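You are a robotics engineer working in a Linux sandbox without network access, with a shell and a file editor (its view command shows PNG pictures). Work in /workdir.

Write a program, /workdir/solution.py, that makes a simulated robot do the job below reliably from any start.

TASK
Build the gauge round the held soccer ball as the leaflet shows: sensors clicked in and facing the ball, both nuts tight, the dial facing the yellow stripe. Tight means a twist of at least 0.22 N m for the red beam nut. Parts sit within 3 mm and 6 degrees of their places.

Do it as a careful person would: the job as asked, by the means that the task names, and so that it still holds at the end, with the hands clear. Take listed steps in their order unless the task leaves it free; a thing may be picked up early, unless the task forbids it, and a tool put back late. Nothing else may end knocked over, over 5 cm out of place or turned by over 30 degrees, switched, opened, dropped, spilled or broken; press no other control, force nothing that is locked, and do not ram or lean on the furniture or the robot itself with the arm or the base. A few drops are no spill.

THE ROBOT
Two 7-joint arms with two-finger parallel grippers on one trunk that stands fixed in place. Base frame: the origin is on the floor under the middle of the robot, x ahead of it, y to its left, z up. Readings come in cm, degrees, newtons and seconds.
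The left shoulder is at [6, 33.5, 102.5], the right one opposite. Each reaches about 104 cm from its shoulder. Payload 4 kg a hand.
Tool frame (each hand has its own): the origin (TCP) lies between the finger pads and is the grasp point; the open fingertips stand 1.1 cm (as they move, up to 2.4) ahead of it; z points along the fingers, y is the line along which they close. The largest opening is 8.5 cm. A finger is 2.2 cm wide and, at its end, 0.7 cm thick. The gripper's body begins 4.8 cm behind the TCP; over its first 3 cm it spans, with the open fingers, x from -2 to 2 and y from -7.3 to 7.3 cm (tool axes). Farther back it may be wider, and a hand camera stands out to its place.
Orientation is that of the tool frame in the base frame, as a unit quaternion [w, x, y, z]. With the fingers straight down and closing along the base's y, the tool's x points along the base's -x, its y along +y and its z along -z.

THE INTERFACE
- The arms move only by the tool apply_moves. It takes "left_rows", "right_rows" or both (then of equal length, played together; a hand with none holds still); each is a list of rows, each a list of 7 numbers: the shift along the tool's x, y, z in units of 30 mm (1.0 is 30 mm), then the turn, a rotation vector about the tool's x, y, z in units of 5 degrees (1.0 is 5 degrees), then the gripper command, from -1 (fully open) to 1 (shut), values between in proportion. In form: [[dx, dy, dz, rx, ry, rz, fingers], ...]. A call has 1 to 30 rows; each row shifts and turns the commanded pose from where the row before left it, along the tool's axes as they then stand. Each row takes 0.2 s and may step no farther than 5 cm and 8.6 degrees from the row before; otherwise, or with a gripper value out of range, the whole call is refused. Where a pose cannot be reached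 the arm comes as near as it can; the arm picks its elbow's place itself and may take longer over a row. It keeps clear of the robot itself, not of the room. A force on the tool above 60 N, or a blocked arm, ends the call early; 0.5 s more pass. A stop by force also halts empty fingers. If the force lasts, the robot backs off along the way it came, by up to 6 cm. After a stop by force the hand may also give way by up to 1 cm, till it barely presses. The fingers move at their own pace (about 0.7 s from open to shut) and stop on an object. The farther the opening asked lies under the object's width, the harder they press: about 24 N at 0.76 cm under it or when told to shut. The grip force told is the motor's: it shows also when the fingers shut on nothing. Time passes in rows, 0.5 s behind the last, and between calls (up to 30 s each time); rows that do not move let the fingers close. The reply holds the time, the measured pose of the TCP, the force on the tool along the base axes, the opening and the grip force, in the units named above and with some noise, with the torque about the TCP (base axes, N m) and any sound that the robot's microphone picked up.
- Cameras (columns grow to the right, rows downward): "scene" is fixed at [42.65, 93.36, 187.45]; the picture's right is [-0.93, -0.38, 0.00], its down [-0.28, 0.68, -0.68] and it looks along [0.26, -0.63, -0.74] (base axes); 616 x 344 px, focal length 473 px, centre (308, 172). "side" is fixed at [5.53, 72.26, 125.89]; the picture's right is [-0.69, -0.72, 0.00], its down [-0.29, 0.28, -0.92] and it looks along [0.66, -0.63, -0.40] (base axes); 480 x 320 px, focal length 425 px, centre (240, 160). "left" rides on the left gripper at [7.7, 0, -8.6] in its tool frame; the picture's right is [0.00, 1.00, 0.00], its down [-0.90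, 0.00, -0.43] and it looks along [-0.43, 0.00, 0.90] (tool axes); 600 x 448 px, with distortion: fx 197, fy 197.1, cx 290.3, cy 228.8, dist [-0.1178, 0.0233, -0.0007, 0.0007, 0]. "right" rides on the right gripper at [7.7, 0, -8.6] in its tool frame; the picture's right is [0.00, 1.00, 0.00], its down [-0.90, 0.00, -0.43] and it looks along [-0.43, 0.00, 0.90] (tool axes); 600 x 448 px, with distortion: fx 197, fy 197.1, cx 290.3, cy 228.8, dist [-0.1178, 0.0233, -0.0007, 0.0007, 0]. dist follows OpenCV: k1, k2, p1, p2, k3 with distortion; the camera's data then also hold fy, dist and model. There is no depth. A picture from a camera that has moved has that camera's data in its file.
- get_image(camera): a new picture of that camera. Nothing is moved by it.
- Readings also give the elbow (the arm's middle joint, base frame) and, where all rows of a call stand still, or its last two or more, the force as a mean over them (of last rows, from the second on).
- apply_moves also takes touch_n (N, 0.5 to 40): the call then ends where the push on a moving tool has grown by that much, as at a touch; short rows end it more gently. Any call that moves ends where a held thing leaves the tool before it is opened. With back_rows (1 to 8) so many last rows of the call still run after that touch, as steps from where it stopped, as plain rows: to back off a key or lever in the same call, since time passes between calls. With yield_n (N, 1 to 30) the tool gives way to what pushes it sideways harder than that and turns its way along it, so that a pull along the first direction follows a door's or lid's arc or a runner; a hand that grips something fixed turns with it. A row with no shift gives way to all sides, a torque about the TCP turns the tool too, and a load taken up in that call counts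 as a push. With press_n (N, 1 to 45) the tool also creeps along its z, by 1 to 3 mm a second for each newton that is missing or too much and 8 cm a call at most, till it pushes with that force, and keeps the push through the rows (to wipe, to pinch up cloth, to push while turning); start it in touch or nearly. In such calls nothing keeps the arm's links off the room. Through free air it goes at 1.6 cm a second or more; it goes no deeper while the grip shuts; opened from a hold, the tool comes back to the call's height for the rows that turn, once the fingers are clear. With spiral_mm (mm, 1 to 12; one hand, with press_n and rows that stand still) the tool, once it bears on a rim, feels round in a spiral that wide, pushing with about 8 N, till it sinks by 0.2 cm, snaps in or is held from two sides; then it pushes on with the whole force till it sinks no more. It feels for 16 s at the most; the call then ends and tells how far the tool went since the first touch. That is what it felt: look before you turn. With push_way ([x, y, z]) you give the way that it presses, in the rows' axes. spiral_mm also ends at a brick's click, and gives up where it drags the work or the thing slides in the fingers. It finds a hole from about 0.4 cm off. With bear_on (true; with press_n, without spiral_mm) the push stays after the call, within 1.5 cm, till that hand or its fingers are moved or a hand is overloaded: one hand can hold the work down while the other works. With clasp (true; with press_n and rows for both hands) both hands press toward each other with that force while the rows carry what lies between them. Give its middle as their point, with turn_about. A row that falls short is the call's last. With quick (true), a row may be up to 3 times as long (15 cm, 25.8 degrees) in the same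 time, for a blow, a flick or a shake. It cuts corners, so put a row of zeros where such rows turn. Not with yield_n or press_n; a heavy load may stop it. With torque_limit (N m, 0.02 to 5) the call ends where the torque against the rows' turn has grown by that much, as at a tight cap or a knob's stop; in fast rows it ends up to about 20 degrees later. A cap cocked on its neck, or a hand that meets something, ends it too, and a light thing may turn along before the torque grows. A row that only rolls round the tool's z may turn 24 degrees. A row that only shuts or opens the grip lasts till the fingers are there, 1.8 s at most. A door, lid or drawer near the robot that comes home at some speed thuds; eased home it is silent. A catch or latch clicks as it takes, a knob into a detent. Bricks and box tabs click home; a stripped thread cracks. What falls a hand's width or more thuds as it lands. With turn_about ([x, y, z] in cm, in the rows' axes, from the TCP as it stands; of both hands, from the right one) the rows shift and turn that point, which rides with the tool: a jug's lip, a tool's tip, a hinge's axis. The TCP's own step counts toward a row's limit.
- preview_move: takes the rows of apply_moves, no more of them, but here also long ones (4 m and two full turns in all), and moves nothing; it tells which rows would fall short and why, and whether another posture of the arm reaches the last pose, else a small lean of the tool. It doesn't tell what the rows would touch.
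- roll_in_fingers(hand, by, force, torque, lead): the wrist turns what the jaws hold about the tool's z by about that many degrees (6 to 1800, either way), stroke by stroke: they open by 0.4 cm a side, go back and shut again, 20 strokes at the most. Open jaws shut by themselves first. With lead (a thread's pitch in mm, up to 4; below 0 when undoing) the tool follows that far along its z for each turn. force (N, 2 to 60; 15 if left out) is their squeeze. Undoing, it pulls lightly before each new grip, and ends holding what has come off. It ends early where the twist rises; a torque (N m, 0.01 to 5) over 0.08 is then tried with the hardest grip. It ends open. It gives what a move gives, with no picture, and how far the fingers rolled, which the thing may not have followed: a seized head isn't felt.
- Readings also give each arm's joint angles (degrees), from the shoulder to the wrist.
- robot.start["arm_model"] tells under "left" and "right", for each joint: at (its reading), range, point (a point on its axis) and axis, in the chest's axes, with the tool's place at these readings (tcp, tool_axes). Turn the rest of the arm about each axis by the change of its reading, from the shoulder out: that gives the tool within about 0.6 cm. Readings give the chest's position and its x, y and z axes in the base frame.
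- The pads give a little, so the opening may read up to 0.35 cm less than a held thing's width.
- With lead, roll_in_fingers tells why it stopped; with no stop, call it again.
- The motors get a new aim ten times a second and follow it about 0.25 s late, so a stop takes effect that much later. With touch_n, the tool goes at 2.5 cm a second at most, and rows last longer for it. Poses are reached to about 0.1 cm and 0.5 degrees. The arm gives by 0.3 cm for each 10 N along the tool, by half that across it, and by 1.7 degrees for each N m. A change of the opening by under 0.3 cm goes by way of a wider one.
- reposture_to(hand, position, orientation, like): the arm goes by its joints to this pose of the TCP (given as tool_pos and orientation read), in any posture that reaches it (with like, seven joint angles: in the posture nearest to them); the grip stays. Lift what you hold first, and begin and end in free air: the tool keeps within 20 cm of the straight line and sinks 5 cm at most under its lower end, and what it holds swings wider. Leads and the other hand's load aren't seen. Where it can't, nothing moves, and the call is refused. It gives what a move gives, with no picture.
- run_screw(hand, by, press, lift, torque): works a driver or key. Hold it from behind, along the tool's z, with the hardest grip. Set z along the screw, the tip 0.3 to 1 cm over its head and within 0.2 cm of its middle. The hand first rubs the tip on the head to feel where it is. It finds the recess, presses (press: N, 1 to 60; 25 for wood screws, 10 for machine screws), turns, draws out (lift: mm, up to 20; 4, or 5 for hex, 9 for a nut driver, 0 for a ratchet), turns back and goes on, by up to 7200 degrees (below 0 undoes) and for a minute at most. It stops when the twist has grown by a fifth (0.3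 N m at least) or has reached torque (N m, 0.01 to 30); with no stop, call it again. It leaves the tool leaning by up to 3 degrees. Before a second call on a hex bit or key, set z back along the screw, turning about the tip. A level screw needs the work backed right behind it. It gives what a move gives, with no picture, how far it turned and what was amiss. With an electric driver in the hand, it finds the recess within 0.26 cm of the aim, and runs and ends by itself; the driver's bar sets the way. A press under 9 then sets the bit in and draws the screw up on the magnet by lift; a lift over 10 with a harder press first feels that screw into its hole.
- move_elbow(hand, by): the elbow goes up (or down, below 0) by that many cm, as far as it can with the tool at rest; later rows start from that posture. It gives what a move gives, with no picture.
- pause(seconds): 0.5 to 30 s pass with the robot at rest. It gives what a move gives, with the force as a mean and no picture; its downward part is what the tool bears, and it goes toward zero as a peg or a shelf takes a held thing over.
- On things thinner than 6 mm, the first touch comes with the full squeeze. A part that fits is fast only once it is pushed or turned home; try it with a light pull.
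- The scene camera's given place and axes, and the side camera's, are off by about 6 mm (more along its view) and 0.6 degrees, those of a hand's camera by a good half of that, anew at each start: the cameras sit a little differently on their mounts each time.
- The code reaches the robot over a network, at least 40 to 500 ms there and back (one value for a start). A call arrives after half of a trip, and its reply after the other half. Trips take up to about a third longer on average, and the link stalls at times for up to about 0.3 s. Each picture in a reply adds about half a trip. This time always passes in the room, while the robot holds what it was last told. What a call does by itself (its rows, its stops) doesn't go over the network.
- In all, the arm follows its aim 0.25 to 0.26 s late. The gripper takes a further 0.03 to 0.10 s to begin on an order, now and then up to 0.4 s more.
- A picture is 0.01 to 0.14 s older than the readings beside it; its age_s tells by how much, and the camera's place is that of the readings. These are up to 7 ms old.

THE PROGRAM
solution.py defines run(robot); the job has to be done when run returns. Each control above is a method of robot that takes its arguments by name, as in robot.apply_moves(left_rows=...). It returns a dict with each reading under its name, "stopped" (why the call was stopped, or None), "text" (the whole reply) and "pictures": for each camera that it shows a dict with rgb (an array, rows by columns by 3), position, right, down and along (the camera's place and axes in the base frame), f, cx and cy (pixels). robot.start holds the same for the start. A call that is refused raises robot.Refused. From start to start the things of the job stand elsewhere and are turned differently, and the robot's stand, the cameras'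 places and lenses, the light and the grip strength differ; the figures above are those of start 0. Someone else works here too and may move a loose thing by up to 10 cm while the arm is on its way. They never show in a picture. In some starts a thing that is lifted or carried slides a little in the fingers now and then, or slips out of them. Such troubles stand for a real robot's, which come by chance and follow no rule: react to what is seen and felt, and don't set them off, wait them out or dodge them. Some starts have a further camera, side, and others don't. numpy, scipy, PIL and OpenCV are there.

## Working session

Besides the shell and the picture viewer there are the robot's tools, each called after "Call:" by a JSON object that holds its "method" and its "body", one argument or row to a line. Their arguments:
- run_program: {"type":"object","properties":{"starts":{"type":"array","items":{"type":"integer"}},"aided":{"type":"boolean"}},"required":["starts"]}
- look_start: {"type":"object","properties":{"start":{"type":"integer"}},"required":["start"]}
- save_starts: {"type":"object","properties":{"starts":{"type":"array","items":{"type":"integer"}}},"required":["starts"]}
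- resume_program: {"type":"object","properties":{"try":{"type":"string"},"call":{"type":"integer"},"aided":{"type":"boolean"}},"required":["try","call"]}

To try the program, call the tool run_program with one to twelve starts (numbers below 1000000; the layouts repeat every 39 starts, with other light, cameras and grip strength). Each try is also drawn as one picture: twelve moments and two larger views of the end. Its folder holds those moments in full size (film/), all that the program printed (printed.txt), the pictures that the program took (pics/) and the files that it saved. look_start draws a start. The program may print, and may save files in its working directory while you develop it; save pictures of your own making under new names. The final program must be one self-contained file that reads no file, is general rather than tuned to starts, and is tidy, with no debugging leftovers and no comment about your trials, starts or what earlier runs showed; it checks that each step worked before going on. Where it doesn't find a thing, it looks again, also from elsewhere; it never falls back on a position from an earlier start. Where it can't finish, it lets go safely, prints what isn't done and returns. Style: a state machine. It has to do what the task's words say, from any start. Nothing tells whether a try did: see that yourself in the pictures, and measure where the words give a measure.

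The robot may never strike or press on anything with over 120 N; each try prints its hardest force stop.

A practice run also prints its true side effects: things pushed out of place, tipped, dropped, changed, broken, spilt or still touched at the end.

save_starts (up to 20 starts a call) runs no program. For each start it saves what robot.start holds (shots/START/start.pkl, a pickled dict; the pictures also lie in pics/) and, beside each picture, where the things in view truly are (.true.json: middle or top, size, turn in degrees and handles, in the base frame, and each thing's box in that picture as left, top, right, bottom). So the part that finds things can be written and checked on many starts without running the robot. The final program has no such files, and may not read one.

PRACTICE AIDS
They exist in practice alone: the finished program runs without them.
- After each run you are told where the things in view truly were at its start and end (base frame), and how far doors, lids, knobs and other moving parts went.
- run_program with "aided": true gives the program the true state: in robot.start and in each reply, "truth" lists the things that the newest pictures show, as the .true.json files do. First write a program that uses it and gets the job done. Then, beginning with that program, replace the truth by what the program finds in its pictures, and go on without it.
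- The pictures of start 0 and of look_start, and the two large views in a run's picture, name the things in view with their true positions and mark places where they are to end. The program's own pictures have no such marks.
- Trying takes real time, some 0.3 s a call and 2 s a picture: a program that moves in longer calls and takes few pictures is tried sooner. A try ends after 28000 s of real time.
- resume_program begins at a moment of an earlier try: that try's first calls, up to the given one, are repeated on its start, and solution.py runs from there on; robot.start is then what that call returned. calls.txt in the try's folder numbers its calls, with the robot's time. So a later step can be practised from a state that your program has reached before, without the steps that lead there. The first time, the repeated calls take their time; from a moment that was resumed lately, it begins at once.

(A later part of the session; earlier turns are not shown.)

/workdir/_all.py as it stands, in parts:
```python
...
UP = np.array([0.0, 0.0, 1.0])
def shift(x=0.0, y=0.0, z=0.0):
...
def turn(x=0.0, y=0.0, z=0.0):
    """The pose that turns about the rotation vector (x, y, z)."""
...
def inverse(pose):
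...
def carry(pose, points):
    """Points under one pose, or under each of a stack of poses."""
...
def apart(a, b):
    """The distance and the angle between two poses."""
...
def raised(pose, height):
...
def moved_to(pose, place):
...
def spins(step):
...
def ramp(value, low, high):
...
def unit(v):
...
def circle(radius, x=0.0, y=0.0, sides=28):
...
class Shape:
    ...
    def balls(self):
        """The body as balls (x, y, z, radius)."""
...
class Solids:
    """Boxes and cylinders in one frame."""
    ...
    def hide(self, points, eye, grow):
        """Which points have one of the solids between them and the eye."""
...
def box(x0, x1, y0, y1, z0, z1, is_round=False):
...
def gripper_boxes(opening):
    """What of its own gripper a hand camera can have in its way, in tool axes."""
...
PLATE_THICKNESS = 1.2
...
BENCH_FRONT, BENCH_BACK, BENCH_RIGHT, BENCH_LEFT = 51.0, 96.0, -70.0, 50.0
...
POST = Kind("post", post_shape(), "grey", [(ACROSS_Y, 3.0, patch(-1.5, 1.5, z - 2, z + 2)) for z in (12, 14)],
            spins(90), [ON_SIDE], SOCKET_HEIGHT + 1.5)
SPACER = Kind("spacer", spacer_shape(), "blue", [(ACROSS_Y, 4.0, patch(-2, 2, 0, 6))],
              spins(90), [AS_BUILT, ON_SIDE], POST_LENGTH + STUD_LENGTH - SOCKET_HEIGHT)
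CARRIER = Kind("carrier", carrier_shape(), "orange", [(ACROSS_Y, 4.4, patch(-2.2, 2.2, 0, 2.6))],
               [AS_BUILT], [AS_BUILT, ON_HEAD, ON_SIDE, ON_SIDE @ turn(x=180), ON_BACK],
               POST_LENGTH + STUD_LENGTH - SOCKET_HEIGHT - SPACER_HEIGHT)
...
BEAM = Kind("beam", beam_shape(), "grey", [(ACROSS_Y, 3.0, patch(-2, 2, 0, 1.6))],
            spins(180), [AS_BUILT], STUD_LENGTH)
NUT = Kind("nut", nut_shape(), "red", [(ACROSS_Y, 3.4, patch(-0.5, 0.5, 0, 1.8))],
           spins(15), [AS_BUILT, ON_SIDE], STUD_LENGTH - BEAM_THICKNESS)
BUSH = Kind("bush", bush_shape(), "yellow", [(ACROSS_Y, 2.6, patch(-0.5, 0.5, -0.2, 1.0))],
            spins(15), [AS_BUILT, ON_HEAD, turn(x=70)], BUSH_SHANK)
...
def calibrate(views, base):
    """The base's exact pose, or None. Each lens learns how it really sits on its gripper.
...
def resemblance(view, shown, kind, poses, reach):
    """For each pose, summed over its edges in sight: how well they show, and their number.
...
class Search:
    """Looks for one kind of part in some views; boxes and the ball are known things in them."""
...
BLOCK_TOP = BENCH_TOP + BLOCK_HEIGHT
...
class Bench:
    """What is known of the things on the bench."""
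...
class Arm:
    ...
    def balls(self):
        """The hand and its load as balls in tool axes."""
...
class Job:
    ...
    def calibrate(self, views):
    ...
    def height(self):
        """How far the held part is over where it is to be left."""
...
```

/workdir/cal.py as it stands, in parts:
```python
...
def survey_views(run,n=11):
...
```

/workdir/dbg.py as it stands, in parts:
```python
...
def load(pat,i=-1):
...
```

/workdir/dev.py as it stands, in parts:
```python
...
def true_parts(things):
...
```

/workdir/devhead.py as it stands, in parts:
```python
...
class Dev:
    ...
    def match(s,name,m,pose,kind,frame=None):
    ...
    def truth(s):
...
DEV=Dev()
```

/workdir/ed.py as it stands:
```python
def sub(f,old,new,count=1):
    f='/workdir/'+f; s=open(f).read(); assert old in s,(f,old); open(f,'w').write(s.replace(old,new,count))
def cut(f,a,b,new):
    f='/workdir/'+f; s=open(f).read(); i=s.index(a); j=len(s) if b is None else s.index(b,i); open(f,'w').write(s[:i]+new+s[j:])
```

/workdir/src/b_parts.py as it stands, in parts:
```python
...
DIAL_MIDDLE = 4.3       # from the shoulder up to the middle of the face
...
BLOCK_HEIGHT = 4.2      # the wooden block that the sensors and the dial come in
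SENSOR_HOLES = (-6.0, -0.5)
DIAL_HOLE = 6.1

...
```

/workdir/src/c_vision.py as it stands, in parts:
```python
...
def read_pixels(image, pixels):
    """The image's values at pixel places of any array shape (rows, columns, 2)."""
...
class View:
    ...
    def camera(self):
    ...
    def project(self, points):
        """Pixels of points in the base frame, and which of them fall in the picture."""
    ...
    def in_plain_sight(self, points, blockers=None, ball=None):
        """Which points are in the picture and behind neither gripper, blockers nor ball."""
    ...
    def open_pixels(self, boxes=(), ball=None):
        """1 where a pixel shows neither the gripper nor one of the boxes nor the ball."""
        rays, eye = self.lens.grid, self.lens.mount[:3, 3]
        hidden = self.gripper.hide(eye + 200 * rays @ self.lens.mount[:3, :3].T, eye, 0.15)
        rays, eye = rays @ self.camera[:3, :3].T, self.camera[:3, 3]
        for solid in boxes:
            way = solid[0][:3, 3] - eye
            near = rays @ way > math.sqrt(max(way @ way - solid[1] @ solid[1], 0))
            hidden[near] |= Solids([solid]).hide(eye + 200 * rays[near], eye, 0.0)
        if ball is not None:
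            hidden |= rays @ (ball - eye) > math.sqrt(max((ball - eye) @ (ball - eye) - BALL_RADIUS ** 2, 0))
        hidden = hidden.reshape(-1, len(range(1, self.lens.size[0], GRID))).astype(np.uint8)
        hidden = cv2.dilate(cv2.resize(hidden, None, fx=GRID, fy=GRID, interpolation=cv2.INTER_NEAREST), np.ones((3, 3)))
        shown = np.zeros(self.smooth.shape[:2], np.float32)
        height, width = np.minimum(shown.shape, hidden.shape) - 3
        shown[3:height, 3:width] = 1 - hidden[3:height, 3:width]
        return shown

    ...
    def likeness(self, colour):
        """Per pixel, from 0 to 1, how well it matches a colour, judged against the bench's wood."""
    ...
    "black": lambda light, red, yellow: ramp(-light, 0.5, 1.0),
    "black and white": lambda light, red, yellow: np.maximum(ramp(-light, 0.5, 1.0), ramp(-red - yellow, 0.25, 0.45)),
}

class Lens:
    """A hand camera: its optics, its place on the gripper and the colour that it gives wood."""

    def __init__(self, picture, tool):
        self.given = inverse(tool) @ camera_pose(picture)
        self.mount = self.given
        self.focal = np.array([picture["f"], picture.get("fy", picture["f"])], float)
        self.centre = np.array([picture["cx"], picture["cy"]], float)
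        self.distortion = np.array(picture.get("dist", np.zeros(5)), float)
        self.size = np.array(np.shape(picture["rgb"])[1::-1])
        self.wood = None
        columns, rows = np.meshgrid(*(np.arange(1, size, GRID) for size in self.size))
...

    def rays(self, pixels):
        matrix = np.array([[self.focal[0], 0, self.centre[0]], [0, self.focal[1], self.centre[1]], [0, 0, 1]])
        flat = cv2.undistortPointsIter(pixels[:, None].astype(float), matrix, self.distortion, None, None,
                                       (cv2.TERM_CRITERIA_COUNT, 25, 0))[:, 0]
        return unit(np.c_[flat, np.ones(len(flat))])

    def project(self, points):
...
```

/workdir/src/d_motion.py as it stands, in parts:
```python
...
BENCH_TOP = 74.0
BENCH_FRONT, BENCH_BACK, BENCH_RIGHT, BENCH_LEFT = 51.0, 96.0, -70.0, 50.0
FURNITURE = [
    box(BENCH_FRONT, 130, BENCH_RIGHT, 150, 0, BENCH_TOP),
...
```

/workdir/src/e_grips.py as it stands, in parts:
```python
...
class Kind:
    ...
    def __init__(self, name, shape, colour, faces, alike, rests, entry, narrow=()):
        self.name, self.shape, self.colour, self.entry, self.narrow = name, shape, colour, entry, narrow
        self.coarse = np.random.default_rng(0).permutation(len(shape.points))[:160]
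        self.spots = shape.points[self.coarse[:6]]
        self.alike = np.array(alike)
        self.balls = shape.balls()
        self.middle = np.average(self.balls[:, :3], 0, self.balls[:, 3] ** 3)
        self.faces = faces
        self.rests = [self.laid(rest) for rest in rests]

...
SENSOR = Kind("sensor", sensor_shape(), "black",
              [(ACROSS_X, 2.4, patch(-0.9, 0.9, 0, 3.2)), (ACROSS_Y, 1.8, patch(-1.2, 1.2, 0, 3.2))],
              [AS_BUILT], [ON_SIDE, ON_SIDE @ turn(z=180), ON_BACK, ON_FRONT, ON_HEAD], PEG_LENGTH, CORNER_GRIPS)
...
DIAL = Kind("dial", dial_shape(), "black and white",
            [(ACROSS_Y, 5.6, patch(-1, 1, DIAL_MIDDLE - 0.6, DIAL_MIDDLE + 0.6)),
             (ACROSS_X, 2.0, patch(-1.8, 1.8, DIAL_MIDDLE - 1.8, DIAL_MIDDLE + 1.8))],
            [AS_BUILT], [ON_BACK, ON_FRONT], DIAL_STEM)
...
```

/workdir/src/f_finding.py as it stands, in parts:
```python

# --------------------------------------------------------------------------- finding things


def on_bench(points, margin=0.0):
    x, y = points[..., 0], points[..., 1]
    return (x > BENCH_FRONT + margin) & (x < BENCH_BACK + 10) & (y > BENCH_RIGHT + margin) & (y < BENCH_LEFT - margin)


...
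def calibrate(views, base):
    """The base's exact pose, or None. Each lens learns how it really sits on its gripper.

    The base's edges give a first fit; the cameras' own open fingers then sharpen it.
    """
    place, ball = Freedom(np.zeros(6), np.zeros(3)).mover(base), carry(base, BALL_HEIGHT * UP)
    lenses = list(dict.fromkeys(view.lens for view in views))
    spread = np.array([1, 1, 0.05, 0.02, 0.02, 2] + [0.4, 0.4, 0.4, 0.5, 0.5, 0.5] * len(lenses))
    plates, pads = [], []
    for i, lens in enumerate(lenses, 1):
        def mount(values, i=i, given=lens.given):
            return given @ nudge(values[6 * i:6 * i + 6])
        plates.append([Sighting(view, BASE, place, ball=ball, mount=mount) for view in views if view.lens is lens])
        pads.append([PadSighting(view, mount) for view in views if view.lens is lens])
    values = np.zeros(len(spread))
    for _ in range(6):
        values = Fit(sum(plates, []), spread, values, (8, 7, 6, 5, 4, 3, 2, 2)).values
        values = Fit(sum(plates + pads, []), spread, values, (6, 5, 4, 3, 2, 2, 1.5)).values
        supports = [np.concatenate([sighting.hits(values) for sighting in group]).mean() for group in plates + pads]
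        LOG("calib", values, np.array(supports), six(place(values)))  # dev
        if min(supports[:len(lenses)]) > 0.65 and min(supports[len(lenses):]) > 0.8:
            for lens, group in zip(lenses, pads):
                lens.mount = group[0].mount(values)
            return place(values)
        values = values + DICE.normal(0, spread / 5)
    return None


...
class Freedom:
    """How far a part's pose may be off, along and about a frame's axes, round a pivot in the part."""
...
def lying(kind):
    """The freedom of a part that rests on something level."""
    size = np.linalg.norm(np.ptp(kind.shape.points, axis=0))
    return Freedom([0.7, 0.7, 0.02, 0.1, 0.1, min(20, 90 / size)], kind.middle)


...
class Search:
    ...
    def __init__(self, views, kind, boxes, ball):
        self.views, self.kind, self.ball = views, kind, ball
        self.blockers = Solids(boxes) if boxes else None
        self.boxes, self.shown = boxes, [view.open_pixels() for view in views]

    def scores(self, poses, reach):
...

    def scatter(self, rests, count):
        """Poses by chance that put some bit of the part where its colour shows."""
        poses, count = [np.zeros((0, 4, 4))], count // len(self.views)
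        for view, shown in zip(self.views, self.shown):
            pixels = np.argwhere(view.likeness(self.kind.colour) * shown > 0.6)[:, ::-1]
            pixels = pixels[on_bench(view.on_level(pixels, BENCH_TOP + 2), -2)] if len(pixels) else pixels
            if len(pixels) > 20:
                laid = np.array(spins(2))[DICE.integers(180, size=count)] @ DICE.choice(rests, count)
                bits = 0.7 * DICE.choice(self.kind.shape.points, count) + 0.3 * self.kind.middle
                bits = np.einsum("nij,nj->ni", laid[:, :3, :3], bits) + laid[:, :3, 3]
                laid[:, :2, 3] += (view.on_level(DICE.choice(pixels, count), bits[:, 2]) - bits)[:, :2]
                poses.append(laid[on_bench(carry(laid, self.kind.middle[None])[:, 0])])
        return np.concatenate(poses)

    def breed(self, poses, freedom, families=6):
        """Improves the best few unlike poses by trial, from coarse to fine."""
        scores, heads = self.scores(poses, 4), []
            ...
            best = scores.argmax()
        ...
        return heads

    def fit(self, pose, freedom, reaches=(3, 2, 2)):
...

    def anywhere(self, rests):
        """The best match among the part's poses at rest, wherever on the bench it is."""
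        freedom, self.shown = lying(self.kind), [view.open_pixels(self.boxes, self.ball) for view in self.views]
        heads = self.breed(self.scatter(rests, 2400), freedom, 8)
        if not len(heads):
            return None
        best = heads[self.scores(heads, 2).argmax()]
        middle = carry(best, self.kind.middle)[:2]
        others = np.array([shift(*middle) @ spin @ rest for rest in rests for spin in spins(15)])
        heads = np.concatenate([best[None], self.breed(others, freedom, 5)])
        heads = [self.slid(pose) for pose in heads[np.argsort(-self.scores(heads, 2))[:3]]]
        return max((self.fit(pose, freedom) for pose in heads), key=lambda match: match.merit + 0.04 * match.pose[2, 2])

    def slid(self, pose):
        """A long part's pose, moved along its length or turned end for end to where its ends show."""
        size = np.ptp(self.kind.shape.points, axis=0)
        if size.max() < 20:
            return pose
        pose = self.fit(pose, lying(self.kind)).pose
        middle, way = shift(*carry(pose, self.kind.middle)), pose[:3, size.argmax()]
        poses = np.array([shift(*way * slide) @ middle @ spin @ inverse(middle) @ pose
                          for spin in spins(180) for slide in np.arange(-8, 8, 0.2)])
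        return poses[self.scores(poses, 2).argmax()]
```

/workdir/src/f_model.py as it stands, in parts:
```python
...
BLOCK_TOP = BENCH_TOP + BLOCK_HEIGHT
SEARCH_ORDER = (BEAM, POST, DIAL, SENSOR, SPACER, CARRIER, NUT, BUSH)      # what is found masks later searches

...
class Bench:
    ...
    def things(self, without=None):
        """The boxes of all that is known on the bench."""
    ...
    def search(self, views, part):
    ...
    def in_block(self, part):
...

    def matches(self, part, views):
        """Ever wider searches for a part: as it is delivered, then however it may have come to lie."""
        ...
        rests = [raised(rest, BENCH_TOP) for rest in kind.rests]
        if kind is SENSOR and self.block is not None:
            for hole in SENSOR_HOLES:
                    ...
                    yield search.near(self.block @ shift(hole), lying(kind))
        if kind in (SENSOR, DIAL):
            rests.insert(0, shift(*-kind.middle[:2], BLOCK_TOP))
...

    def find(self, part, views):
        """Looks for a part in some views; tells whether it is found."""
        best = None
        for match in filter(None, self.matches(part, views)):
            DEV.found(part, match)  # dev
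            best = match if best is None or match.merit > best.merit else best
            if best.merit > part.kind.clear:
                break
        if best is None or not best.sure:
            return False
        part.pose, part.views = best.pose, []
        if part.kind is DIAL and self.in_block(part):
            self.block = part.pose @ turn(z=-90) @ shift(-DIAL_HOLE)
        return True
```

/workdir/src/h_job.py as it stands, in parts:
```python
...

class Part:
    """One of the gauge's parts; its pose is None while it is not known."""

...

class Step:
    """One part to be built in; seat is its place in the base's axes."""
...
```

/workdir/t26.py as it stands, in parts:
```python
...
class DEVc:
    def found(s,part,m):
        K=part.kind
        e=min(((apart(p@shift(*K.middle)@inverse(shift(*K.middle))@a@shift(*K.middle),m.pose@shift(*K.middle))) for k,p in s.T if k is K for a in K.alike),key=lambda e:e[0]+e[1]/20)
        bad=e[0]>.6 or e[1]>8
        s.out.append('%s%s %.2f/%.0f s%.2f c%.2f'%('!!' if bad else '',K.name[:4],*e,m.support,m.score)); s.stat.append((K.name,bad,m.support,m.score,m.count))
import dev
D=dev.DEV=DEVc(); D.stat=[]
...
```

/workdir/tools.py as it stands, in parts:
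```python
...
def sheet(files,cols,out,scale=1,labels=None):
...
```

View /workdir/o.png

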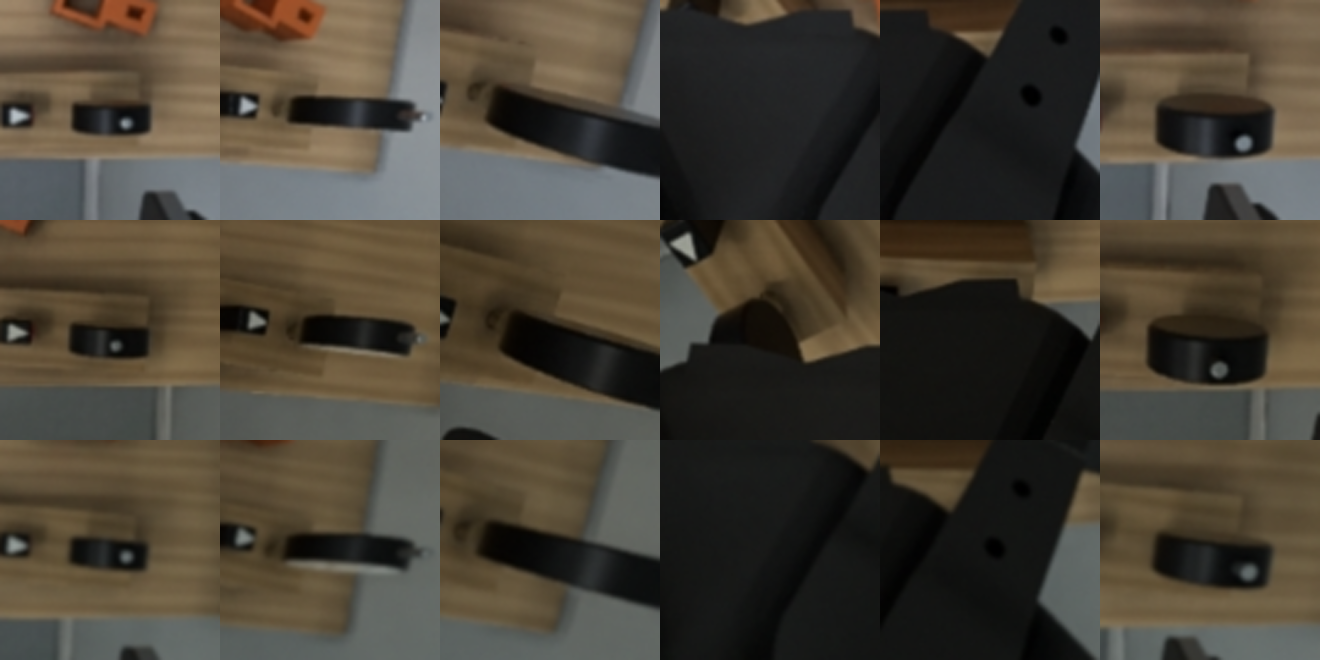

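```bash
cd /workdir; cat > e1.py <<'E'
from ed import *
cut('src/f_finding.py','    def scatter(self, rests, count):','    def breed(','''    def chart(self, height):
        """The bench from above: how well the views agree on the part's colour at a height."""
        points = np.c_[CHART.reshape(-1, 2), np.full(CHART.size // 2, height)]
        sums, counts = np.zeros((2, len(points)))
        for view, shown in zip(self.views, self.shown):
            pixels, inside = view.project(points)
            columns, rows = np.round(pixels[inside]).astype(int).T
            sums[inside] += shown[rows, columns] * view.likeness(self.kind.colour)[rows, columns]
            counts[inside] += shown[rows, columns]
        return (sums / (counts + 0.1)).reshape(CHART.shape[:2]).astype(np.float32)

    def proposals(self, rest):
        """Poses of one rest whose footprint covers the colour on the chart, with none round it."""
        kind, poses, merits = self.kind, [], []
        chart, half = self.chart(carry(rest, kind.middle)[2]), int((kind.size / 2 + 3) / CELL)
        for spin in spins(2 if kind.size > 20 else 15):
            inside = np.zeros((2 * half + 1,) * 2, np.float32)
            for (x, y, _), radius in zip(carry(spin @ rest, kind.balls[:, :3]) / CELL + half, kind.balls[:, 3] / CELL):
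                cv2.circle(inside, (round(y), round(x)), round(radius - 0.3), 1, -1)
            ring = cv2.dilate(inside, np.ones((11, 11))) - cv2.dilate(inside, np.ones((7, 7)))
            cover = cv2.filter2D(chart, -1, inside / inside.sum() - 0.4 * ring / ring.sum(), borderType=cv2.BORDER_CONSTANT)
            rows, columns = np.nonzero((cover > 0.2) & (cover >= cv2.dilate(cover, np.ones((5, 5)))))
            poses += [shift(*place) @ spin @ rest for place in CHART[rows, columns]]
            merits += list(cover[rows, columns])
        return [poses[i] for i in np.argsort(merits)[::-1][:200]]

''')
sub('src/f_finding.py','''def on_bench(points''','''CELL = 0.5
CHART = np.stack(np.meshgrid(np.arange(BENCH_FRONT, BENCH_BACK + 10, CELL), np.arange(BENCH_RIGHT, BENCH_LEFT, CELL),
                             indexing="ij"), -1)


def on_bench(points''')
sub('src/f_finding.py','''# --------------------------------------------------------------------------- finding things

''','''# --------------------------------------------------------------------------- finding things
''')
cut('src/f_finding.py','    def anywhere(self, rests):',None,'''    def anywhere(self, rests):
        """The best match among the part's poses at rest, wherever on the bench it is."""
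        freedom, self.shown = lying(self.kind), [view.open_pixels(self.boxes, self.ball) for view in self.views]
        poses = np.reshape([pose for rest in rests for pose in self.proposals(rest)], (-1, 4, 4))
        heads = self.breed(poses, freedom, 4 + 2 * len(rests))
        heads = heads[np.argsort(-self.scores(heads, 2))[:3]]
        matches = [self.fit(self.right_way_round(pose), freedom) for pose in heads]
        return max(matches, key=lambda match: match.merit + 0.04 * match.pose[2, 2], default=None)

    def right_way_round(self, pose):
        """Settles what edges leave open: where a long part's ends are, and which way a part faces."""
        pose = self.fit(pose, lying(self.kind)).pose
        middle, way = shift(*carry(pose, self.kind.middle)), pose[:3, np.ptp(self.kind.shape.points, axis=0).argmax()]
        if self.kind is DIAL:
            return pose if self.face_shows(pose) >= 0 else pose @ turn(z=180)
        poses = np.array([shift(*way * slide) @ middle @ spin @ inverse(middle) @ pose for spin in spins(180)
                          for slide in (np.arange(-8, 8, 0.2) if self.kind.size > 20 else [0])])
        return poses[self.scores(poses, 2).argmax()]

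    def face_shows(self, dial):
        """Above 0 where the dial's white face and dark back are seen as its pose has them, below 0 if swapped."""
        evidence = 0.0
        for view in self.views:
            slant = unit(carry(inverse(dial), view.camera[:3, 3]) - DIAL_MIDDLE * UP)[0]
            points = carry(dial, np.array([[np.sign(slant), y, DIAL_MIDDLE + z] for y, z in circle(1.4, sides=12)]))
            white = read_pixels(view.likeness("white"), view.project(points)[0][None])[0] - 0.4
            evidence -= slant * ramp(abs(slant), 0.1, 0.3) * white[view.in_plain_sight(points, self.blockers, self.ball)].sum()
        return evidence
''')
sub('src/f_finding.py','''    size = np.linalg.norm(np.ptp(kind.shape.points, axis=0))
    return Freedom([0.7, 0.7, 0.02, 0.1, 0.1, min(20, 90 / size)], kind.middle)''','''    return Freedom([0.7, 0.7, 0.02, 0.1, 0.1, min(20, 90 / kind.size)], kind.middle)''')
sub('src/e_grips.py','''        self.alike = np.array(alike)
''','''        self.size = np.linalg.norm(np.ptp(shape.points, axis=0))
        self.alike = np.array(alike)
''')
sub('src/c_vision.py','''    "black and white"''','''    "white": lambda light, red, yellow: ramp(light, -0.7, -0.3) * ramp(-red - yellow, 0.05, 0.25),
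    "black and white"''')
cut('src/f_model.py','        if kind is SENSOR and self.block','        if kind in (SENSOR','')
cut('src/f_model.py','        if part.kind is DIAL and self.in_block',None,'''        self.place_block()
        return True

    def place_block(self):
        """The block stands under the dial, and runs from there to the sensors."""
        standing = {part.kind: part.pose for part in self.parts if self.in_block(part)}
        if DIAL in standing:
            end = standing[DIAL] @ turn(z=-90)
            if SENSOR in standing:
                x, y, _ = end[:3, 3] - standing[SENSOR][:3, 3]
                end = moved_to(turn(z=math.degrees(math.atan2(y, x))), end[:3, 3])
            self.block = end @ shift(-DIAL_HOLE)
''')
sub('src/b_parts.py','SENSOR_HOLES = (-6.0, -0.5)\nDIAL_HOLE = 6.1','DIAL_HOLE = 6.1         # from the block\'s middle')
E
PYTHONPATH=. python3 e1.py
export OPENBLAS_NUM_THREADS=1; (timeout 550 python3 t26.py 0 9 > f0.txt 2>&1 &  timeout 550 python3 t26.py 9 18 > f1.txt 2>&1; wait); cat f0.txt f1.txt | cut -c1-500
```

```text
017_start4 t 2 65 beam 0.17/0 s0.93 c0.76 | post 0.21/0 s0.72 c0.70 | post 0.20/1 s0.65 c0.71 | !!dial 101.02/37 s0.17 c0.26 | !!dial 26.38/179 s0.33 c0.56 | NOT FOUND dial | sens 0.18/1 s0.93 c0.77 | sens 0.15/1 s0.89 c0.77 | spac 0.18/1 s0.90 c0.86 | spac 0.17/0 s0.94 c0.81 | carr 0.20/0 s0.88 c0.79 | carr 0.14/0 s0.86 c0.79 | nut 0.18/5 s0.87 c0.79 | nut 0.11/5 s0.89 c0.81 | bush 0.19/3 s0.89 c0.76
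017_start5 t 3 93 beam 0.03/1 s0.85 c0.76 | post 0.11/0 s0.76 c0.69 | post 0.06/0 s0.60 c0.73 | dial 0.23/1 s0.85 c0.65 | !!sens 14.44/19 s0.33 c0.51 | !!sens 17.19/93 s0.57 c0.61 | !!sens 14.59/152 s0.33 c0.52 | !!sens 10.09/114 s0.55 c0.60 | spac 0.15/0 s0.94 c0.82 | spac 0.14/0 s0.95 c0.81 | carr 0.15/0 s0.90 c0.84 | carr 0.14/0 s0.86 c0.80 | nut 0.06/6 s0.88 c0.79 | nut 0.10/6 s0.88 c0.79 | bush 0.04/6 s0.84 c0.72
017_start6 t 3 80 beam 0.07/0 s0.94 c0.77 | post 0.21/1 s0.78 c0.74 | post 0.16/1 s0.60 c0.74 | !!dial 92.47/178 s0.28 c0.28 | !!dial 21.20/167 s0.37 c0.52 | NOT FOUND dial | sens 0.09/1 s0.91 c0.82 | sens 0.17/1 s0.88 c0.83 | spac 0.10/0 s0.97 c0.80 | spac 0.11/1 s0.93 c0.80 | carr 0.10/0 s0.91 c0.79 | carr 0.14/1 s0.91 c0.78 | nut 0.07/1 s0.88 c0.79 | nut 0.13/3 s0.89 c0.79 | bush 0.07/5 s0.92 c0.73
017_start7 t 4 104 beam 0.13/0 s0.98 c0.69 | post 0.12/0 s0.77 c0.74 | post 0.02/0 s0.75 c0.72 | dial 0.21/2 s0.84 c0.61 | !!sens 20.50/5 s0.29 c0.52 | !!sens 12.00/90 s0.44 c0.63 | !!sens 20.51/3 s0.29 c0.52 | !!sens 10.15/91 s0.53 c0.61 | spac 0.21/1 s0.84 c0.83 | spac 0.14/0 s0.81 c0.80 | carr 0.16/0 s0.87 c0.77 | carr 0.15/0 s0.84 c0.77 | nut 0.16/3 s0.85 c0.80 | nut 0.13/2 s0.88 c0.76 | bush 0.06/5 s0.88 c0.72
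017_start8 t 3 102 beam 0.13/0 s0.95 c0.73 | post 0.16/0 s0.58 c0.72 | post 0.09/1 s0.58 c0.69 | dial 0.21/2 s0.76 c0.65 | !!sens 21.20/5 s0.29 c0.53 | !!sens 16.87/107 s0.71 c0.64 | !!sens 21.18/13 s0.30 c0.54 | !!sens 9.89/130 s0.53 c0.52 | spac 0.13/0 s0.90 c0.82 | spac 0.14/0 s0.93 c0.81 | carr 0.17/0 s0.92 c0.81 | carr 0.08/0 s0.88 c0.81 | nut 0.13/7 s0.85 c0.79 | nut 0.12/4 s0.87 c0.79 | bush 0.05/5 s0.77 c0.70
calib [-0.025 -0.393  0.043 -0.006  0.001 -0.115  0.724  0.411 -0.154  0.12  -0.167 -0.74   0.236 -0.083  0.621  0.164  0.162  0.199] [0.832 0.808 0.979 0.976] [71.84 -9.89 75.24][-0.   0.  -0.1]
018_start13 t 2 64 beam 0.14/0 s0.88 c0.67 | post 0.15/0 s0.67 c0.75 | post 0.12/0 s0.63 c0.72 | !!dial 102.75/94 s0.11 c0.25 | !!dial 23.24/177 s0.41 c0.57 | NOT FOUND dial | sens 0.03/1 s0.83 c0.76 | sens 0.12/2 s0.85 c0.74 | spac 0.12/1 s0.89 c0.78 | spac 0.06/0 s0.86 c0.76 | carr 0.13/0 s0.89 c0.76 | carr 0.10/0 s0.86 c0.76 | nut 0.10/5 s0.88 c0.80 | nut 0.15/3 s0.84 c0.76 | bush 0.07/6 s0.85 c0.73
018_start14 t 3 72 beam 0.04/0 s0.90 c0.76 | post 0.12/0 s0.70 c0.74 | post 0.12/1 s0.61 c0.70 | !!dial 102.00/50 s0.15 c0.26 | !!dial 18.32/164 s0.32 c0.56 | NOT FOUND dial | sens 0.10/1 s0.85 c0.78 | sens 0.03/2 s0.87 c0.73 | spac 0.09/1 s0.85 c0.80 | spac 0.11/0 s0.86 c0.77 | carr 0.06/0 s0.86 c0.78 | carr 0.11/0 s0.82 c0.79 | nut 0.11/4 s0.86 c0.78 | nut 0.11/5 s0.84 c0.80 | bush 0.12/4 s0.83 c0.73
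018_start15 t 4 103 beam 0.16/0 s0.92 c0.77 | post 0.16/0 s0.77 c0.73 | post 0.17/0 s0.68 c0.73 | dial 0.10/1 s0.73 c0.59 | !!sens 15.34/174 s0.33 c0.54 | !!sens 9.97/90 s0.50 c0.55 | !!sens 15.33/174 s0.32 c0.54 | !!sens 9.56/124 s0.64 c0.52 | spac 0.13/0 s0.90 c0.82 | spac 0.19/1 s0.89 c0.77 | carr 0.19/1 s0.89 c0.82 | carr 0.12/0 s0.86 c0.79 | nut 0.20/5 s0.88 c0.80 | nut 0.16/0 s0.86 c0.81 | bush 0.14/5 s0.89 c0.73
018_start16 t 4 102 beam 0.20/0 s0.96 c0.70 | post 0.17/0 s0.68 c0.71 | post 0.30/1 s0.56 c0.72 | dial 0.23/3 s0.59 c0.68 | !!sens 26.73/167 s0.33 c0.51 | !!sens 18.01/92 s0.51 c0.61 | !!sens 26.73/168 s0.32 c0.51 | !!sens 11.57/109 s0.61 c0.53 | spac 0.06/0 s0.93 c0.84 | spac 0.09/1 s0.90 c0.84 | carr 0.14/0 s0.90 c0.82 | carr 0.14/0 s0.86 c0.80 | nut 0.13/1 s0.83 c0.77 | nut 0.14/7 s0.80 c0.74 | bush 0.05/4 s0.81 c0.71
018_start17 t 3 101 beam 0.12/0 s0.97 c0.72 | post 0.22/1 s0.65 c0.73 | post 0.14/0 s0.54 c0.72 | dial 0.09/0 s0.76 c0.60 | !!sens 24.57/25 s0.26 c0.47 | !!sens 11.49/111 s0.56 c0.56 | !!sens 24.70/6 s0.26 c0.47 | !!sens 9.23/90 s0.56 c0.51 | spac 0.10/0 s0.92 c0.84 | spac 0.10/0 s0.92 c0.80 | carr 0.06/0 s0.91 c0.81 | carr 0.13/1 s0.87 c0.81 | nut 0.10/2 s0.91 c0.78 | nut 0.13/7 s0.86 c0.78 | bush 0.18/5 s0.87 c0.73
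calib [ 0.099 -0.355  0.026  0.001  0.    -0.556 -0.145  0.111 -0.251  0.45   0.086 -0.045  0.255  0.348 -0.651  0.091  0.288  0.3  ] [0.852 0.824 0.969 0.974] [71.69 -9.8  75.23][ 0.  0. -0.]
```

```bash
cd /workdir; cat > e1.py <<'E'
from ed import *
cut('src/c_vision.py','    "white": lambda','}\n\n\nclass Lens','''    "pale": lambda light, red, yellow: ramp(light, -0.7, -0.3) * ramp(-red - yellow, 0.05, 0.25),
    "black or white": lambda light, red, yellow: ramp(-light, 0.5, 1.0) + ramp(light, 0.25, 0.4) * ramp(-red - yellow, 0.2, 0.4),
''')
sub('src/e_grips.py','"black and white"','"black or white"')
sub('src/f_finding.py','view.likeness("white")','view.likeness("pale")')
sub('src/f_finding.py','''    def anywhere(self, rests):
        """The best match among the part's poses at rest, wherever on the bench it is."""
        freedom, self.shown = lying(self.kind), [view.open_pixels(self.boxes, self.ball) for view in self.views]
''','''    def leave_out(self, boxes):
        """Keeps the search off the pixels that show the ball or some known things."""
        self.shown = [view.open_pixels(boxes, self.ball) for view in self.views]

    def anywhere(self, rests):
        """The best match among the part's poses at rest, wherever on the bench it is."""
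        freedom = lying(self.kind)
''')
sub('src/f_finding.py','''        self.boxes, self.shown = boxes, [view.open_pixels() for view in views]''','''        self.shown = [view.open_pixels() for view in views]''')
sub('src/f_model.py','''        if kind in (SENSOR, DIAL):''','''        # The block and the plate stay in, since small parts may stand on them.
        search.leave_out([solid for solid in self.things(part) if solid[1].prod() < 50 or solid[2] or kind.size > 20])
        if kind in (SENSOR, DIAL):''')
sub('src/c_vision.py','''        rays, eye = self.lens.grid, self.lens.mount[:3, 3]
        hidden = self.gripper.hide(eye + 200 * rays @ self.lens.mount[:3, :3].T, eye, 0.15)
        rays, eye = rays @ self.camera[:3, :3].T, self.camera[:3, 3]
''','''        hidden = self.lens.gripper_mask(round(self.opening, 1)).copy()
        rays, eye = self.lens.grid @ self.camera[:3, :3].T, self.camera[:3, 3]
''')
sub('src/c_vision.py','''    def rays(self, pixels):''','''    @functools.lru_cache(32)
    def gripper_mask(self, opening):
        """Which rays of the grid meet the camera's own gripper."""
        eye = self.mount[:3, 3]
        return Solids(gripper_boxes(opening)).hide(eye + 200 * self.grid @ self.mount[:3, :3].T, eye, 0.15)

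    def rays(self, pixels):''')
sub('src/f_finding.py','''                lens.mount = group[0].mount(values)
''','''                lens.mount = group[0].mount(values)
            Lens.gripper_mask.cache_clear()
''')
E
PYTHONPATH=. python3 e1.py; sed -i 's/^import dev$/import dev; dev.LOG=lambda *a:None/' t26.py
export OPENBLAS_NUM_THREADS=1; (timeout 550 python3 -m cProfile -o /tmp/prof t26.py 0 2 > f0.txt 2>&1 &  timeout 550 python3 t26.py 9 12 > f1.txt 2>&1; wait); cat f0.txt f1.txt | cut -c1-400; python3 -c "
import pstats; pstats.Stats('/tmp/prof').sort_stats('cumtime').print_stats(22)" | tail -26 | cut -c1-140
```

```text
017_start4 t 3 48 beam 0.17/0 s0.93 c0.76 | post 0.21/0 s0.72 c0.70 | post 0.20/1 s0.65 c0.71 | dial 0.22/0 s0.74 c0.47 | sens 0.18/0 s0.93 c0.76 | sens 0.14/1 s0.93 c0.76 | spac 0.18/0 s0.90 c0.86 | spac 0.18/0 s0.94 c0.81 | carr 0.19/1 s0.88 c0.79 | carr 0.15/0 s0.86 c0.80 | nut 0.18/6 s0.86 c0.81 | nut 0.11/4 s0.88 c0.81 | bush 0.18/7 s0.90 c0.75
017_start5 t 4 50 beam 0.04/1 s0.85 c0.76 | post 0.03/0 s0.77 c0.69 | post 0.09/1 s0.60 c0.72 | dial 0.22/1 s0.83 c0.57 | sens 0.13/0 s0.91 c0.81 | sens 0.10/0 s0.90 c0.82 | spac 0.17/0 s0.94 c0.82 | spac 0.14/0 s0.95 c0.82 | carr 0.15/0 s0.91 c0.80 | carr 0.12/0 s0.87 c0.78 | nut 0.06/1 s0.88 c0.79 | nut 0.10/4 s0.87 c0.79 | bush 0.03/2 s0.85 c0.72
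018_start13 t 3 48 beam 0.14/0 s0.88 c0.67 | post 0.15/0 s0.67 c0.75 | post 0.12/0 s0.63 c0.72 | !!dial 90.32/90 s0.15 c0.25 | !!dial 112.35/112 s0.45 c0.40 | NOT FOUND dial | sens 0.03/1 s0.83 c0.76 | sens 0.12/2 s0.85 c0.74 | spac 0.12/1 s0.89 c0.78 | spac 0.06/0 s0.86 c0.76 | carr 0.13/0 s0.89 c0.76 | carr 0.10/0 s0.86 c0.76 | nut 0.10/5 s0.88 c0.80 | nut 0.15/3 s0.84 c0.76 | bush 0.07/6 s0.85 
018_start14 t 3 51 beam 0.04/0 s0.90 c0.76 | post 0.12/0 s0.70 c0.74 | post 0.12/1 s0.61 c0.70 | dial 0.13/0 s0.74 c0.40 | dial 0.12/1 s0.79 c0.40 | sens 0.09/1 s0.88 c0.79 | sens 0.03/1 s0.90 c0.72 | spac 0.09/1 s0.85 c0.80 | spac 0.11/0 s0.87 c0.77 | carr 0.06/0 s0.86 c0.78 | carr 0.11/0 s0.82 c0.79 | nut 0.11/4 s0.86 c0.78 | nut 0.11/5 s0.84 c0.80 | bush 0.12/4 s0.83 c0.73
018_start15 t 3 49 beam 0.16/0 s0.92 c0.77 | post 0.16/0 s0.77 c0.73 | post 0.17/0 s0.68 c0.73 | !!dial 78.08/38 s0.33 c0.29 | !!dial 109.91/153 s0.44 c0.43 | NOT FOUND dial | sens 0.14/1 s0.91 c0.81 | sens 0.16/0 s0.94 c0.80 | spac 0.14/0 s0.90 c0.81 | spac 0.19/1 s0.88 c0.78 | carr 0.20/1 s0.90 c0.78 | carr 0.11/0 s0.86 c0.78 | nut 0.19/7 s0.89 c0.81 | nut 0.18/2 s0.88 c0.79 | bush 0.14/4 s0.88 

   ncalls  tottime  percall  cumtime  percall filename:lineno(function)
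    398/1    0.010    0.000  124.084  124.084 {built-in method builtins.exec}
        1    0.002    0.002  124.084  124.084 t26.py:1(<module>)
       26    0.007    0.000  112.352    4.321 /workdir/_all.py:1563(find)
       52    0.003    0.000  112.158    2.157 /workdir/_all.py:1552(matches)
       26    0.014    0.001  105.737    4.067 /workdir/_all.py:1470(anywhere)
      160    0.476    0.003   49.963    0.312 /workdir/_all.py:616(__init__)
      156    0.016    0.000   45.827    0.294 /workdir/_all.py:1446(fit)
      410    0.723    0.002   44.924    0.110 /workdir/_all.py:1393(scores)
     2699   11.297    0.004   41.340    0.015 /workdir/_all.py:1310(resemblance)
       26    0.020    0.001   37.321    1.435 /workdir/_all.py:1429(breed)
     5632    0.511    0.000   30.853    0.005 /workdir/_all.py:578(measure)
       78    0.097    0.001   27.505    0.353 /workdir/_all.py:1479(right_way_round)
     5478    0.294    0.000   22.183    0.004 /workdir/_all.py:573(pick)
    53846    1.258    0.000   20.440    0.000 /workdir/_all.py:569(pixels)
    72373   16.127    0.000   18.906    0.000 /workdir/_all.py:518(project)
    47058    0.453    0.000   18.228    0.000 /workdir/_all.py:591(misses)
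   242591   17.887    0.000   17.887    0.000 {method 'reduce' of 'numpy.ufunc' objects}
     3846    0.165    0.000   17.666    0.005 /workdir/_all.py:620(misses)
       26    1.462    0.056   17.206    0.662 /workdir/_all.py:1414(proposals)
    20722    6.211    0.000   16.302    0.001 /workdir/_all.py:204(hide)
     5556    0.794    0.000   14.665    0.003 /workdir/_all.py:431(in_plain_sight)
    16194    5.084    0.000    8.826    0.001 /workdir/_all.py:1329(read)
```

```bash
cd /workdir; cat > t25.py <<'E'
from t24 import *
import dev; dev.LOG=lambda *a:None
ims=[]
for run in ('018_start13','018_start15'):
    V,L=survey_views(run); V=V['left']+V['right']; s=int(run.split('start')[1]); T=true_parts(truth(s)); P=[p for k,p in T if k is DIAL][0]
    B=Bench([]); B.base=calibrate(V,TRUE)
    S=Search(V,DIAL,B.things(),B.ball); S.leave_out(B.things())
    rest=shift(*-DIAL.middle[:2],BLOCK_TOP)
    c=S.chart(carry(rest,DIAL.middle)[2]); ims.append(cv2.resize((255*c.clip(0,1)).astype(np.uint8)[::-1,::-1],None,fx=4,fy=4,interpolation=0))
    pr=np.array(S.proposals(rest)); d=np.array([apart(P,p)[0] for p in pr]); i=np.flatnonzero(d<2)
    print(P[:3,3],DIAL.middle,len(pr),i,S.scores(pr,4)[i],S.scores(pr,4).max(),S.scores(P[None],4),S.scores(P[None],2))
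    for v,sh in zip(V,S.shown): print(resemblance(v,sh,DIAL,P[None],2),end=' ')
    v=V[5];ims.append((255*v.likeness(DIAL.colour).clip(0,1)*S.shown[5]).astype(np.uint8))
sheet([np.dstack([i]*3) for i in ims],2,'o.png',scale=.7)
E
python3 t25.py
```

```text
[ 57.2 -55.4  78.2] [0.    0.    3.862] 200 [] [] 0.40302381681841476 [0.576] [0.447]
(array([0.]), array([0.])) (array([0.]), array([0.])) (array([0.]), array([0.])) (array([0.]), array([0.])) (array([0.]), array([0.])) (array([9.248]), array([16.])) (array([8.615]), array([14.])) (array([5.835]), array([8.])) (array([0.]), array([0.])) (array([0.]), array([0.])) (array([6.248]), array([21.])) [ 58.3 -54.4  78.2] [0.    0.    3.862] 200 [] [] 0.43694975120680674 [0.585] [0.465]
(array([0.]), array([0.])) (array([0.]), array([0.])) (array([0.]), array([0.])) (array([0.]), array([0.])) (array([0.]), array([0.])) (array([7.286]), array([14.])) (array([8.215]), array([14.])) (array([3.883]), array([11.])) (array([0.]), array([0.])) (array([0.]), array([0.])) (array([10.377]), array([17.])) 
```

View /workdir/o.png

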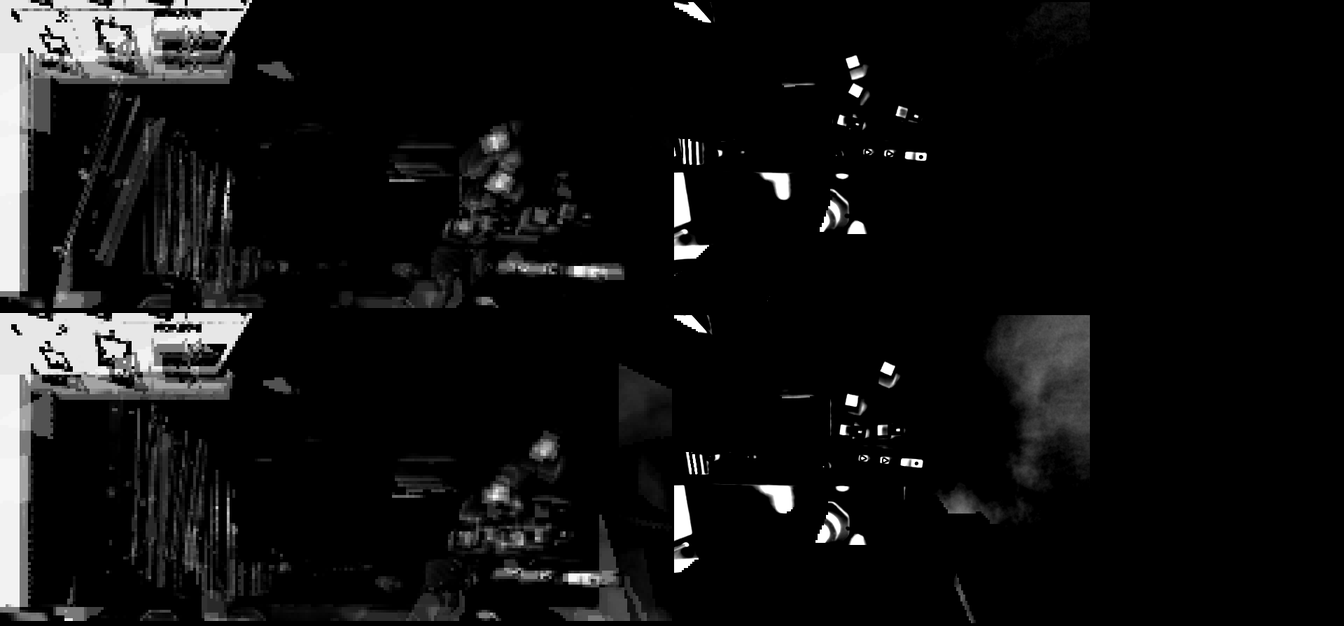

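```bash
cd /workdir; cat > e1.py <<'E'
from ed import *
cut('src/d_motion.py','FURNITURE = [','ROOMY =','''BENCH = box(BENCH_FRONT, 130, BENCH_RIGHT, 150, 0, BENCH_TOP)
WALL = box(-50, 130, BENCH_RIGHT - 30, BENCH_RIGHT, 0, 250)
NEXT_TABLE = box(BENCH_FRONT, 130, BENCH_LEFT + 3, 150, 0, BENCH_TOP + 6)      # with the things on it
LEAFLET = shift(105.5, 25, 86) @ turn(y=30), np.array([1.5, 22, 16]), False
TRUNK = box(-20, 16, -45, 45, 0, 92)
FURNITURE = [BENCH, WALL, NEXT_TABLE, LEAFLET, TRUNK]
''')
sub('src/f_finding.py','0.4 * ring / ring.sum()','0.7 * ring / ring.sum()')
sub('src/f_finding.py','(cover > 0.2)','(cover > 0.15)')
sub('src/f_finding.py','view.open_pixels(boxes, self.ball) for','view.open_pixels([*boxes, LEAFLET, NEXT_TABLE], self.ball) for')
sub('src/f_finding.py','show the ball or some known things','show the ball, the leaflet or some known things')
sub('src/f_model.py','(BEAM, POST, DIAL, SENSOR, SPACER, CARRIER, NUT, BUSH)','(BEAM, POST, SPACER, CARRIER, NUT, BUSH, DIAL, SENSOR)')
cut('src/f_model.py','    def matches(self','        part.pose, part.views = best','''    def find(self, part, views):
        """Looks for a part in some views: first as it is delivered, then however it may have come to lie."""
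        kind, search = part.kind, self.search(views, part)
        # The block and the plate stay in, since small parts may stand on them.
        search.leave_out([solid for solid in self.things(part) if solid[1].prod() < 50 or solid[2] or kind.size > 20])
        rests = [raised(rest, BENCH_TOP) for rest in kind.rests]
        if kind in (SENSOR, DIAL):
            rests.insert(0, shift(*-kind.middle[:2], BLOCK_TOP))
        best = search.anywhere(rests[:1]) if part.last_seen is None else None
        DEV.found(part, best)  # dev
        if not (best and best.sure):
            best = search.anywhere(rests + [raised(rest, PLATE_THICKNESS) for rest in rests])
            DEV.found(part, best)  # dev
        if not (best and best.sure):
            return False
''')
sub('src/f_finding.py','''        heads = heads[np.argsort(-self.scores(heads, 2))[:3]]
        matches = [self.fit(self.right_way_round(pose), freedom) for pose in heads]
''','''        scores = self.scores(heads, 2)
        rivals = [heads[i] for i in np.argsort(-scores)[:2 + len(rests) // 3] if scores[i] > scores.max() - 0.15]
        matches = [self.fit(self.right_way_round(pose), freedom) for pose in rivals]
''')
sub('t26.py','        K=part.kind\n','        K=part.kind\n        if m is None: return\n')
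E
PYTHONPATH=. python3 e1.py
export OPENBLAS_NUM_THREADS=1; (timeout 570 python3 t26.py 0 9 > f0.txt 2>&1 &  timeout 570 python3 t26.py 9 18 > f1.txt 2>&1; wait); cat f0.txt f1.txt | python3 -c "
import sys
for l in sys.stdin:
    p=l.rstrip().split(' | '); print(p[0][:24],[x for x in p if '!!' in x or 'NOT' in x or 'dial' in x])
"; python3 -c "
import pickle,numpy as np
S=pickle.load(open('/tmp/stat0.pkl','rb'))+pickle.load(open('/tmp/stat9.pkl','rb'))
for k in set(s[0] for s in S):
    a=np.array([s[2:] for s in S if s[0]==k and not s[1]]); print(k,len(a),a.min(0).round(2),a.max(0).round(2))"
```

```text
Traceback (most recent c []
  File "/workdir/t26.py" []
    if not B.find(p,V):  ["    if not B.find(p,V): D.out.append('NOT FOUND '+p.kind.name)"]
           ~~~~~~^^^^^ []
  File "/workdir/_all.py []
    best = search.anywhe []
                         []
AttributeError: 'Part' o []
Traceback (most recent c []
  File "/workdir/t26.py" []
    if not B.find(p,V):  ["    if not B.find(p,V): D.out.append('NOT FOUND '+p.kind.name)"]
           ~~~~~~^^^^^ []
  File "/workdir/_all.py []
    best = search.anywhe []
                         []
AttributeError: 'Part' o []
beam 5 [8.500e-01 6.700e-01 1.362e+03] [9.30e-01 7.70e-01 1.54e+03]
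post 10 [6.00e-01 6.90e-01 7.91e+02] [7.700e-01 7.500e-01 1.115e+03]
sensor 10 [  0.83   0.72 364.  ] [  0.94   0.82 645.  ]
dial 4 [  0.74   0.4  159.  ] [  0.83   0.57 183.  ]
bush 5 [  0.83   0.72 382.  ] [  0.9    0.75 563.  ]
nut 10 [  0.84   0.76 330.  ] [  0.89   0.81 381.  ]
spacer 10 [  0.85   0.76 682.  ] [9.50e-01 8.60e-01 8.79e+02]
carrier 10 [  0.82   0.76 734.  ] [9.100e-01 8.000e-01 1.011e+03]
```

```bash
cd /workdir; cat > e1.py <<'E'
from ed import *
cut('src/h_job.py','class Part:','class Step:','')
E
PYTHONPATH=. python3 e1.py
cat > sum26.sh <<'E'
cat f0.txt f1.txt | python3 -c "
import sys
for l in sys.stdin:
    p=l.rstrip().split(' | '); print(p[0][:24],[x for x in p if '!!' in x or 'NOT' in x or 'dial' in x])
"; python3 -c "
import pickle,numpy as np
np.set_printoptions(suppress=True)
S=pickle.load(open('/tmp/stat0.pkl','rb'))+pickle.load(open('/tmp/stat9.pkl','rb'))
for k in set(s[0] for s in S):
    a=np.array([s[2:] for s in S if s[0]==k and not s[1]]); print(k,len(a),a.min(0).round(2),a.max(0).round(2))"
E
export OPENBLAS_NUM_THREADS=1; (timeout 570 python3 t26.py 0 9 > f0.txt 2>&1 &  timeout 570 python3 t26.py 9 18 > f1.txt 2>&1; wait); sh sum26.sh
```

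```text
017_start4 t 3 38 beam 0 ['dial 0.23/0 s0.77 c0.49']
017_start5 t 3 37 beam 0 ['dial 0.21/1 s0.84 c0.58']
017_start6 t 3 35 beam 0 ['!!post 0.78/1 s0.74 c0.77', 'dial 0.20/0 s0.77 c0.49']
017_start7 t 3 38 !!beam ['017_start7 t 3 38 !!beam 12.32/2 s0.44 c0.78', '!!post 13.28/178 s0.28 c0.50', '!!post 12.38/178 s0.29 c0.57', 'NOT FOUND post', 'dial 0.22/2 s0.82 c0.51']
017_start8 t 2 33 beam 0 ['dial 0.15/0 s0.68 c0.54']
017_start9 t 2 35 beam 0 ['dial 0.17/0 s0.76 c0.52']
018_start10 t 3 41 !!bea ['018_start10 t 3 41 !!beam 11.92/14 s0.45 c0.71', '!!post 10.39/166 s0.39 c0.50', '!!post 10.22/166 s0.40 c0.52', 'NOT FOUND post', 'dial 0.15/1 s0.83 c0.46']
018_start11 t 3 38 beam  ['dial 0.23/0 s0.71 c0.54']
018_start12 t 3 39 !!bea ['018_start12 t 3 39 !!beam 10.82/7 s0.59 c0.74', '!!post 7.91/6 s0.42 c0.62', 'dial 0.23/3 s0.64 c0.53']
018_start13 t 3 45 !!bea ['018_start13 t 3 45 !!beam 13.90/22 s0.45 c0.60', '!!post 18.18/158 s0.36 c0.69', '!!post 18.39/158 s0.36 c0.68', 'NOT FOUND post', '!!dial 0.61/15 s0.39 c0.55', 'dial 0.03/0 s0.72 c0.45']
018_start14 t 3 36 beam  ['dial 0.22/2 s0.57 c0.50']
018_start15 t 3 35 beam  ['dial 0.12/1 s0.78 c0.54']
018_start16 t 3 38 !!bea ['018_start16 t 3 38 !!beam 12.09/18 s0.47 c0.63', '!!post 14.28/160 s0.28 c0.51', '!!post 14.67/162 s0.31 c0.62', 'NOT FOUND post', 'dial 0.17/0 s0.63 c0.49']
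018_start17 t 3 33 beam  ['dial 0.10/0 s0.71 c0.57']
018_start18 t 2 37 beam  ['dial 0.16/1 s0.83 c0.49']
018_start19 t 3 38 beam  ['dial 0.21/0 s0.78 c0.58']
018_start20 t 3 39 beam  ['dial 0.16/2 s0.58 c0.54']
018_start21 t 3 40 beam  ['dial 0.13/1 s0.68 c0.47']
sensor 36 [  0.8    0.67 363.  ] [  0.96   0.82 668.  ]
nut 36 [  0.82   0.75 314.  ] [  0.91   0.85 382.  ]
post 30 [  0.56   0.7  717.  ] [   0.8     0.82 1114.  ]
carrier 36 [  0.79   0.75 720.  ] [   0.93    0.8  1055.  ]
bush 18 [  0.75   0.71 323.  ] [  0.92   0.77 578.  ]
beam 13 [   0.84    0.7  1353.  ] [   0.98    0.89 1671.  ]
dial 18 [  0.57   0.45 122.  ] [  0.84   0.58 196.  ]
spacer 36 [  0.81   0.75 673.  ] [  0.97   0.86 901.  ]
```

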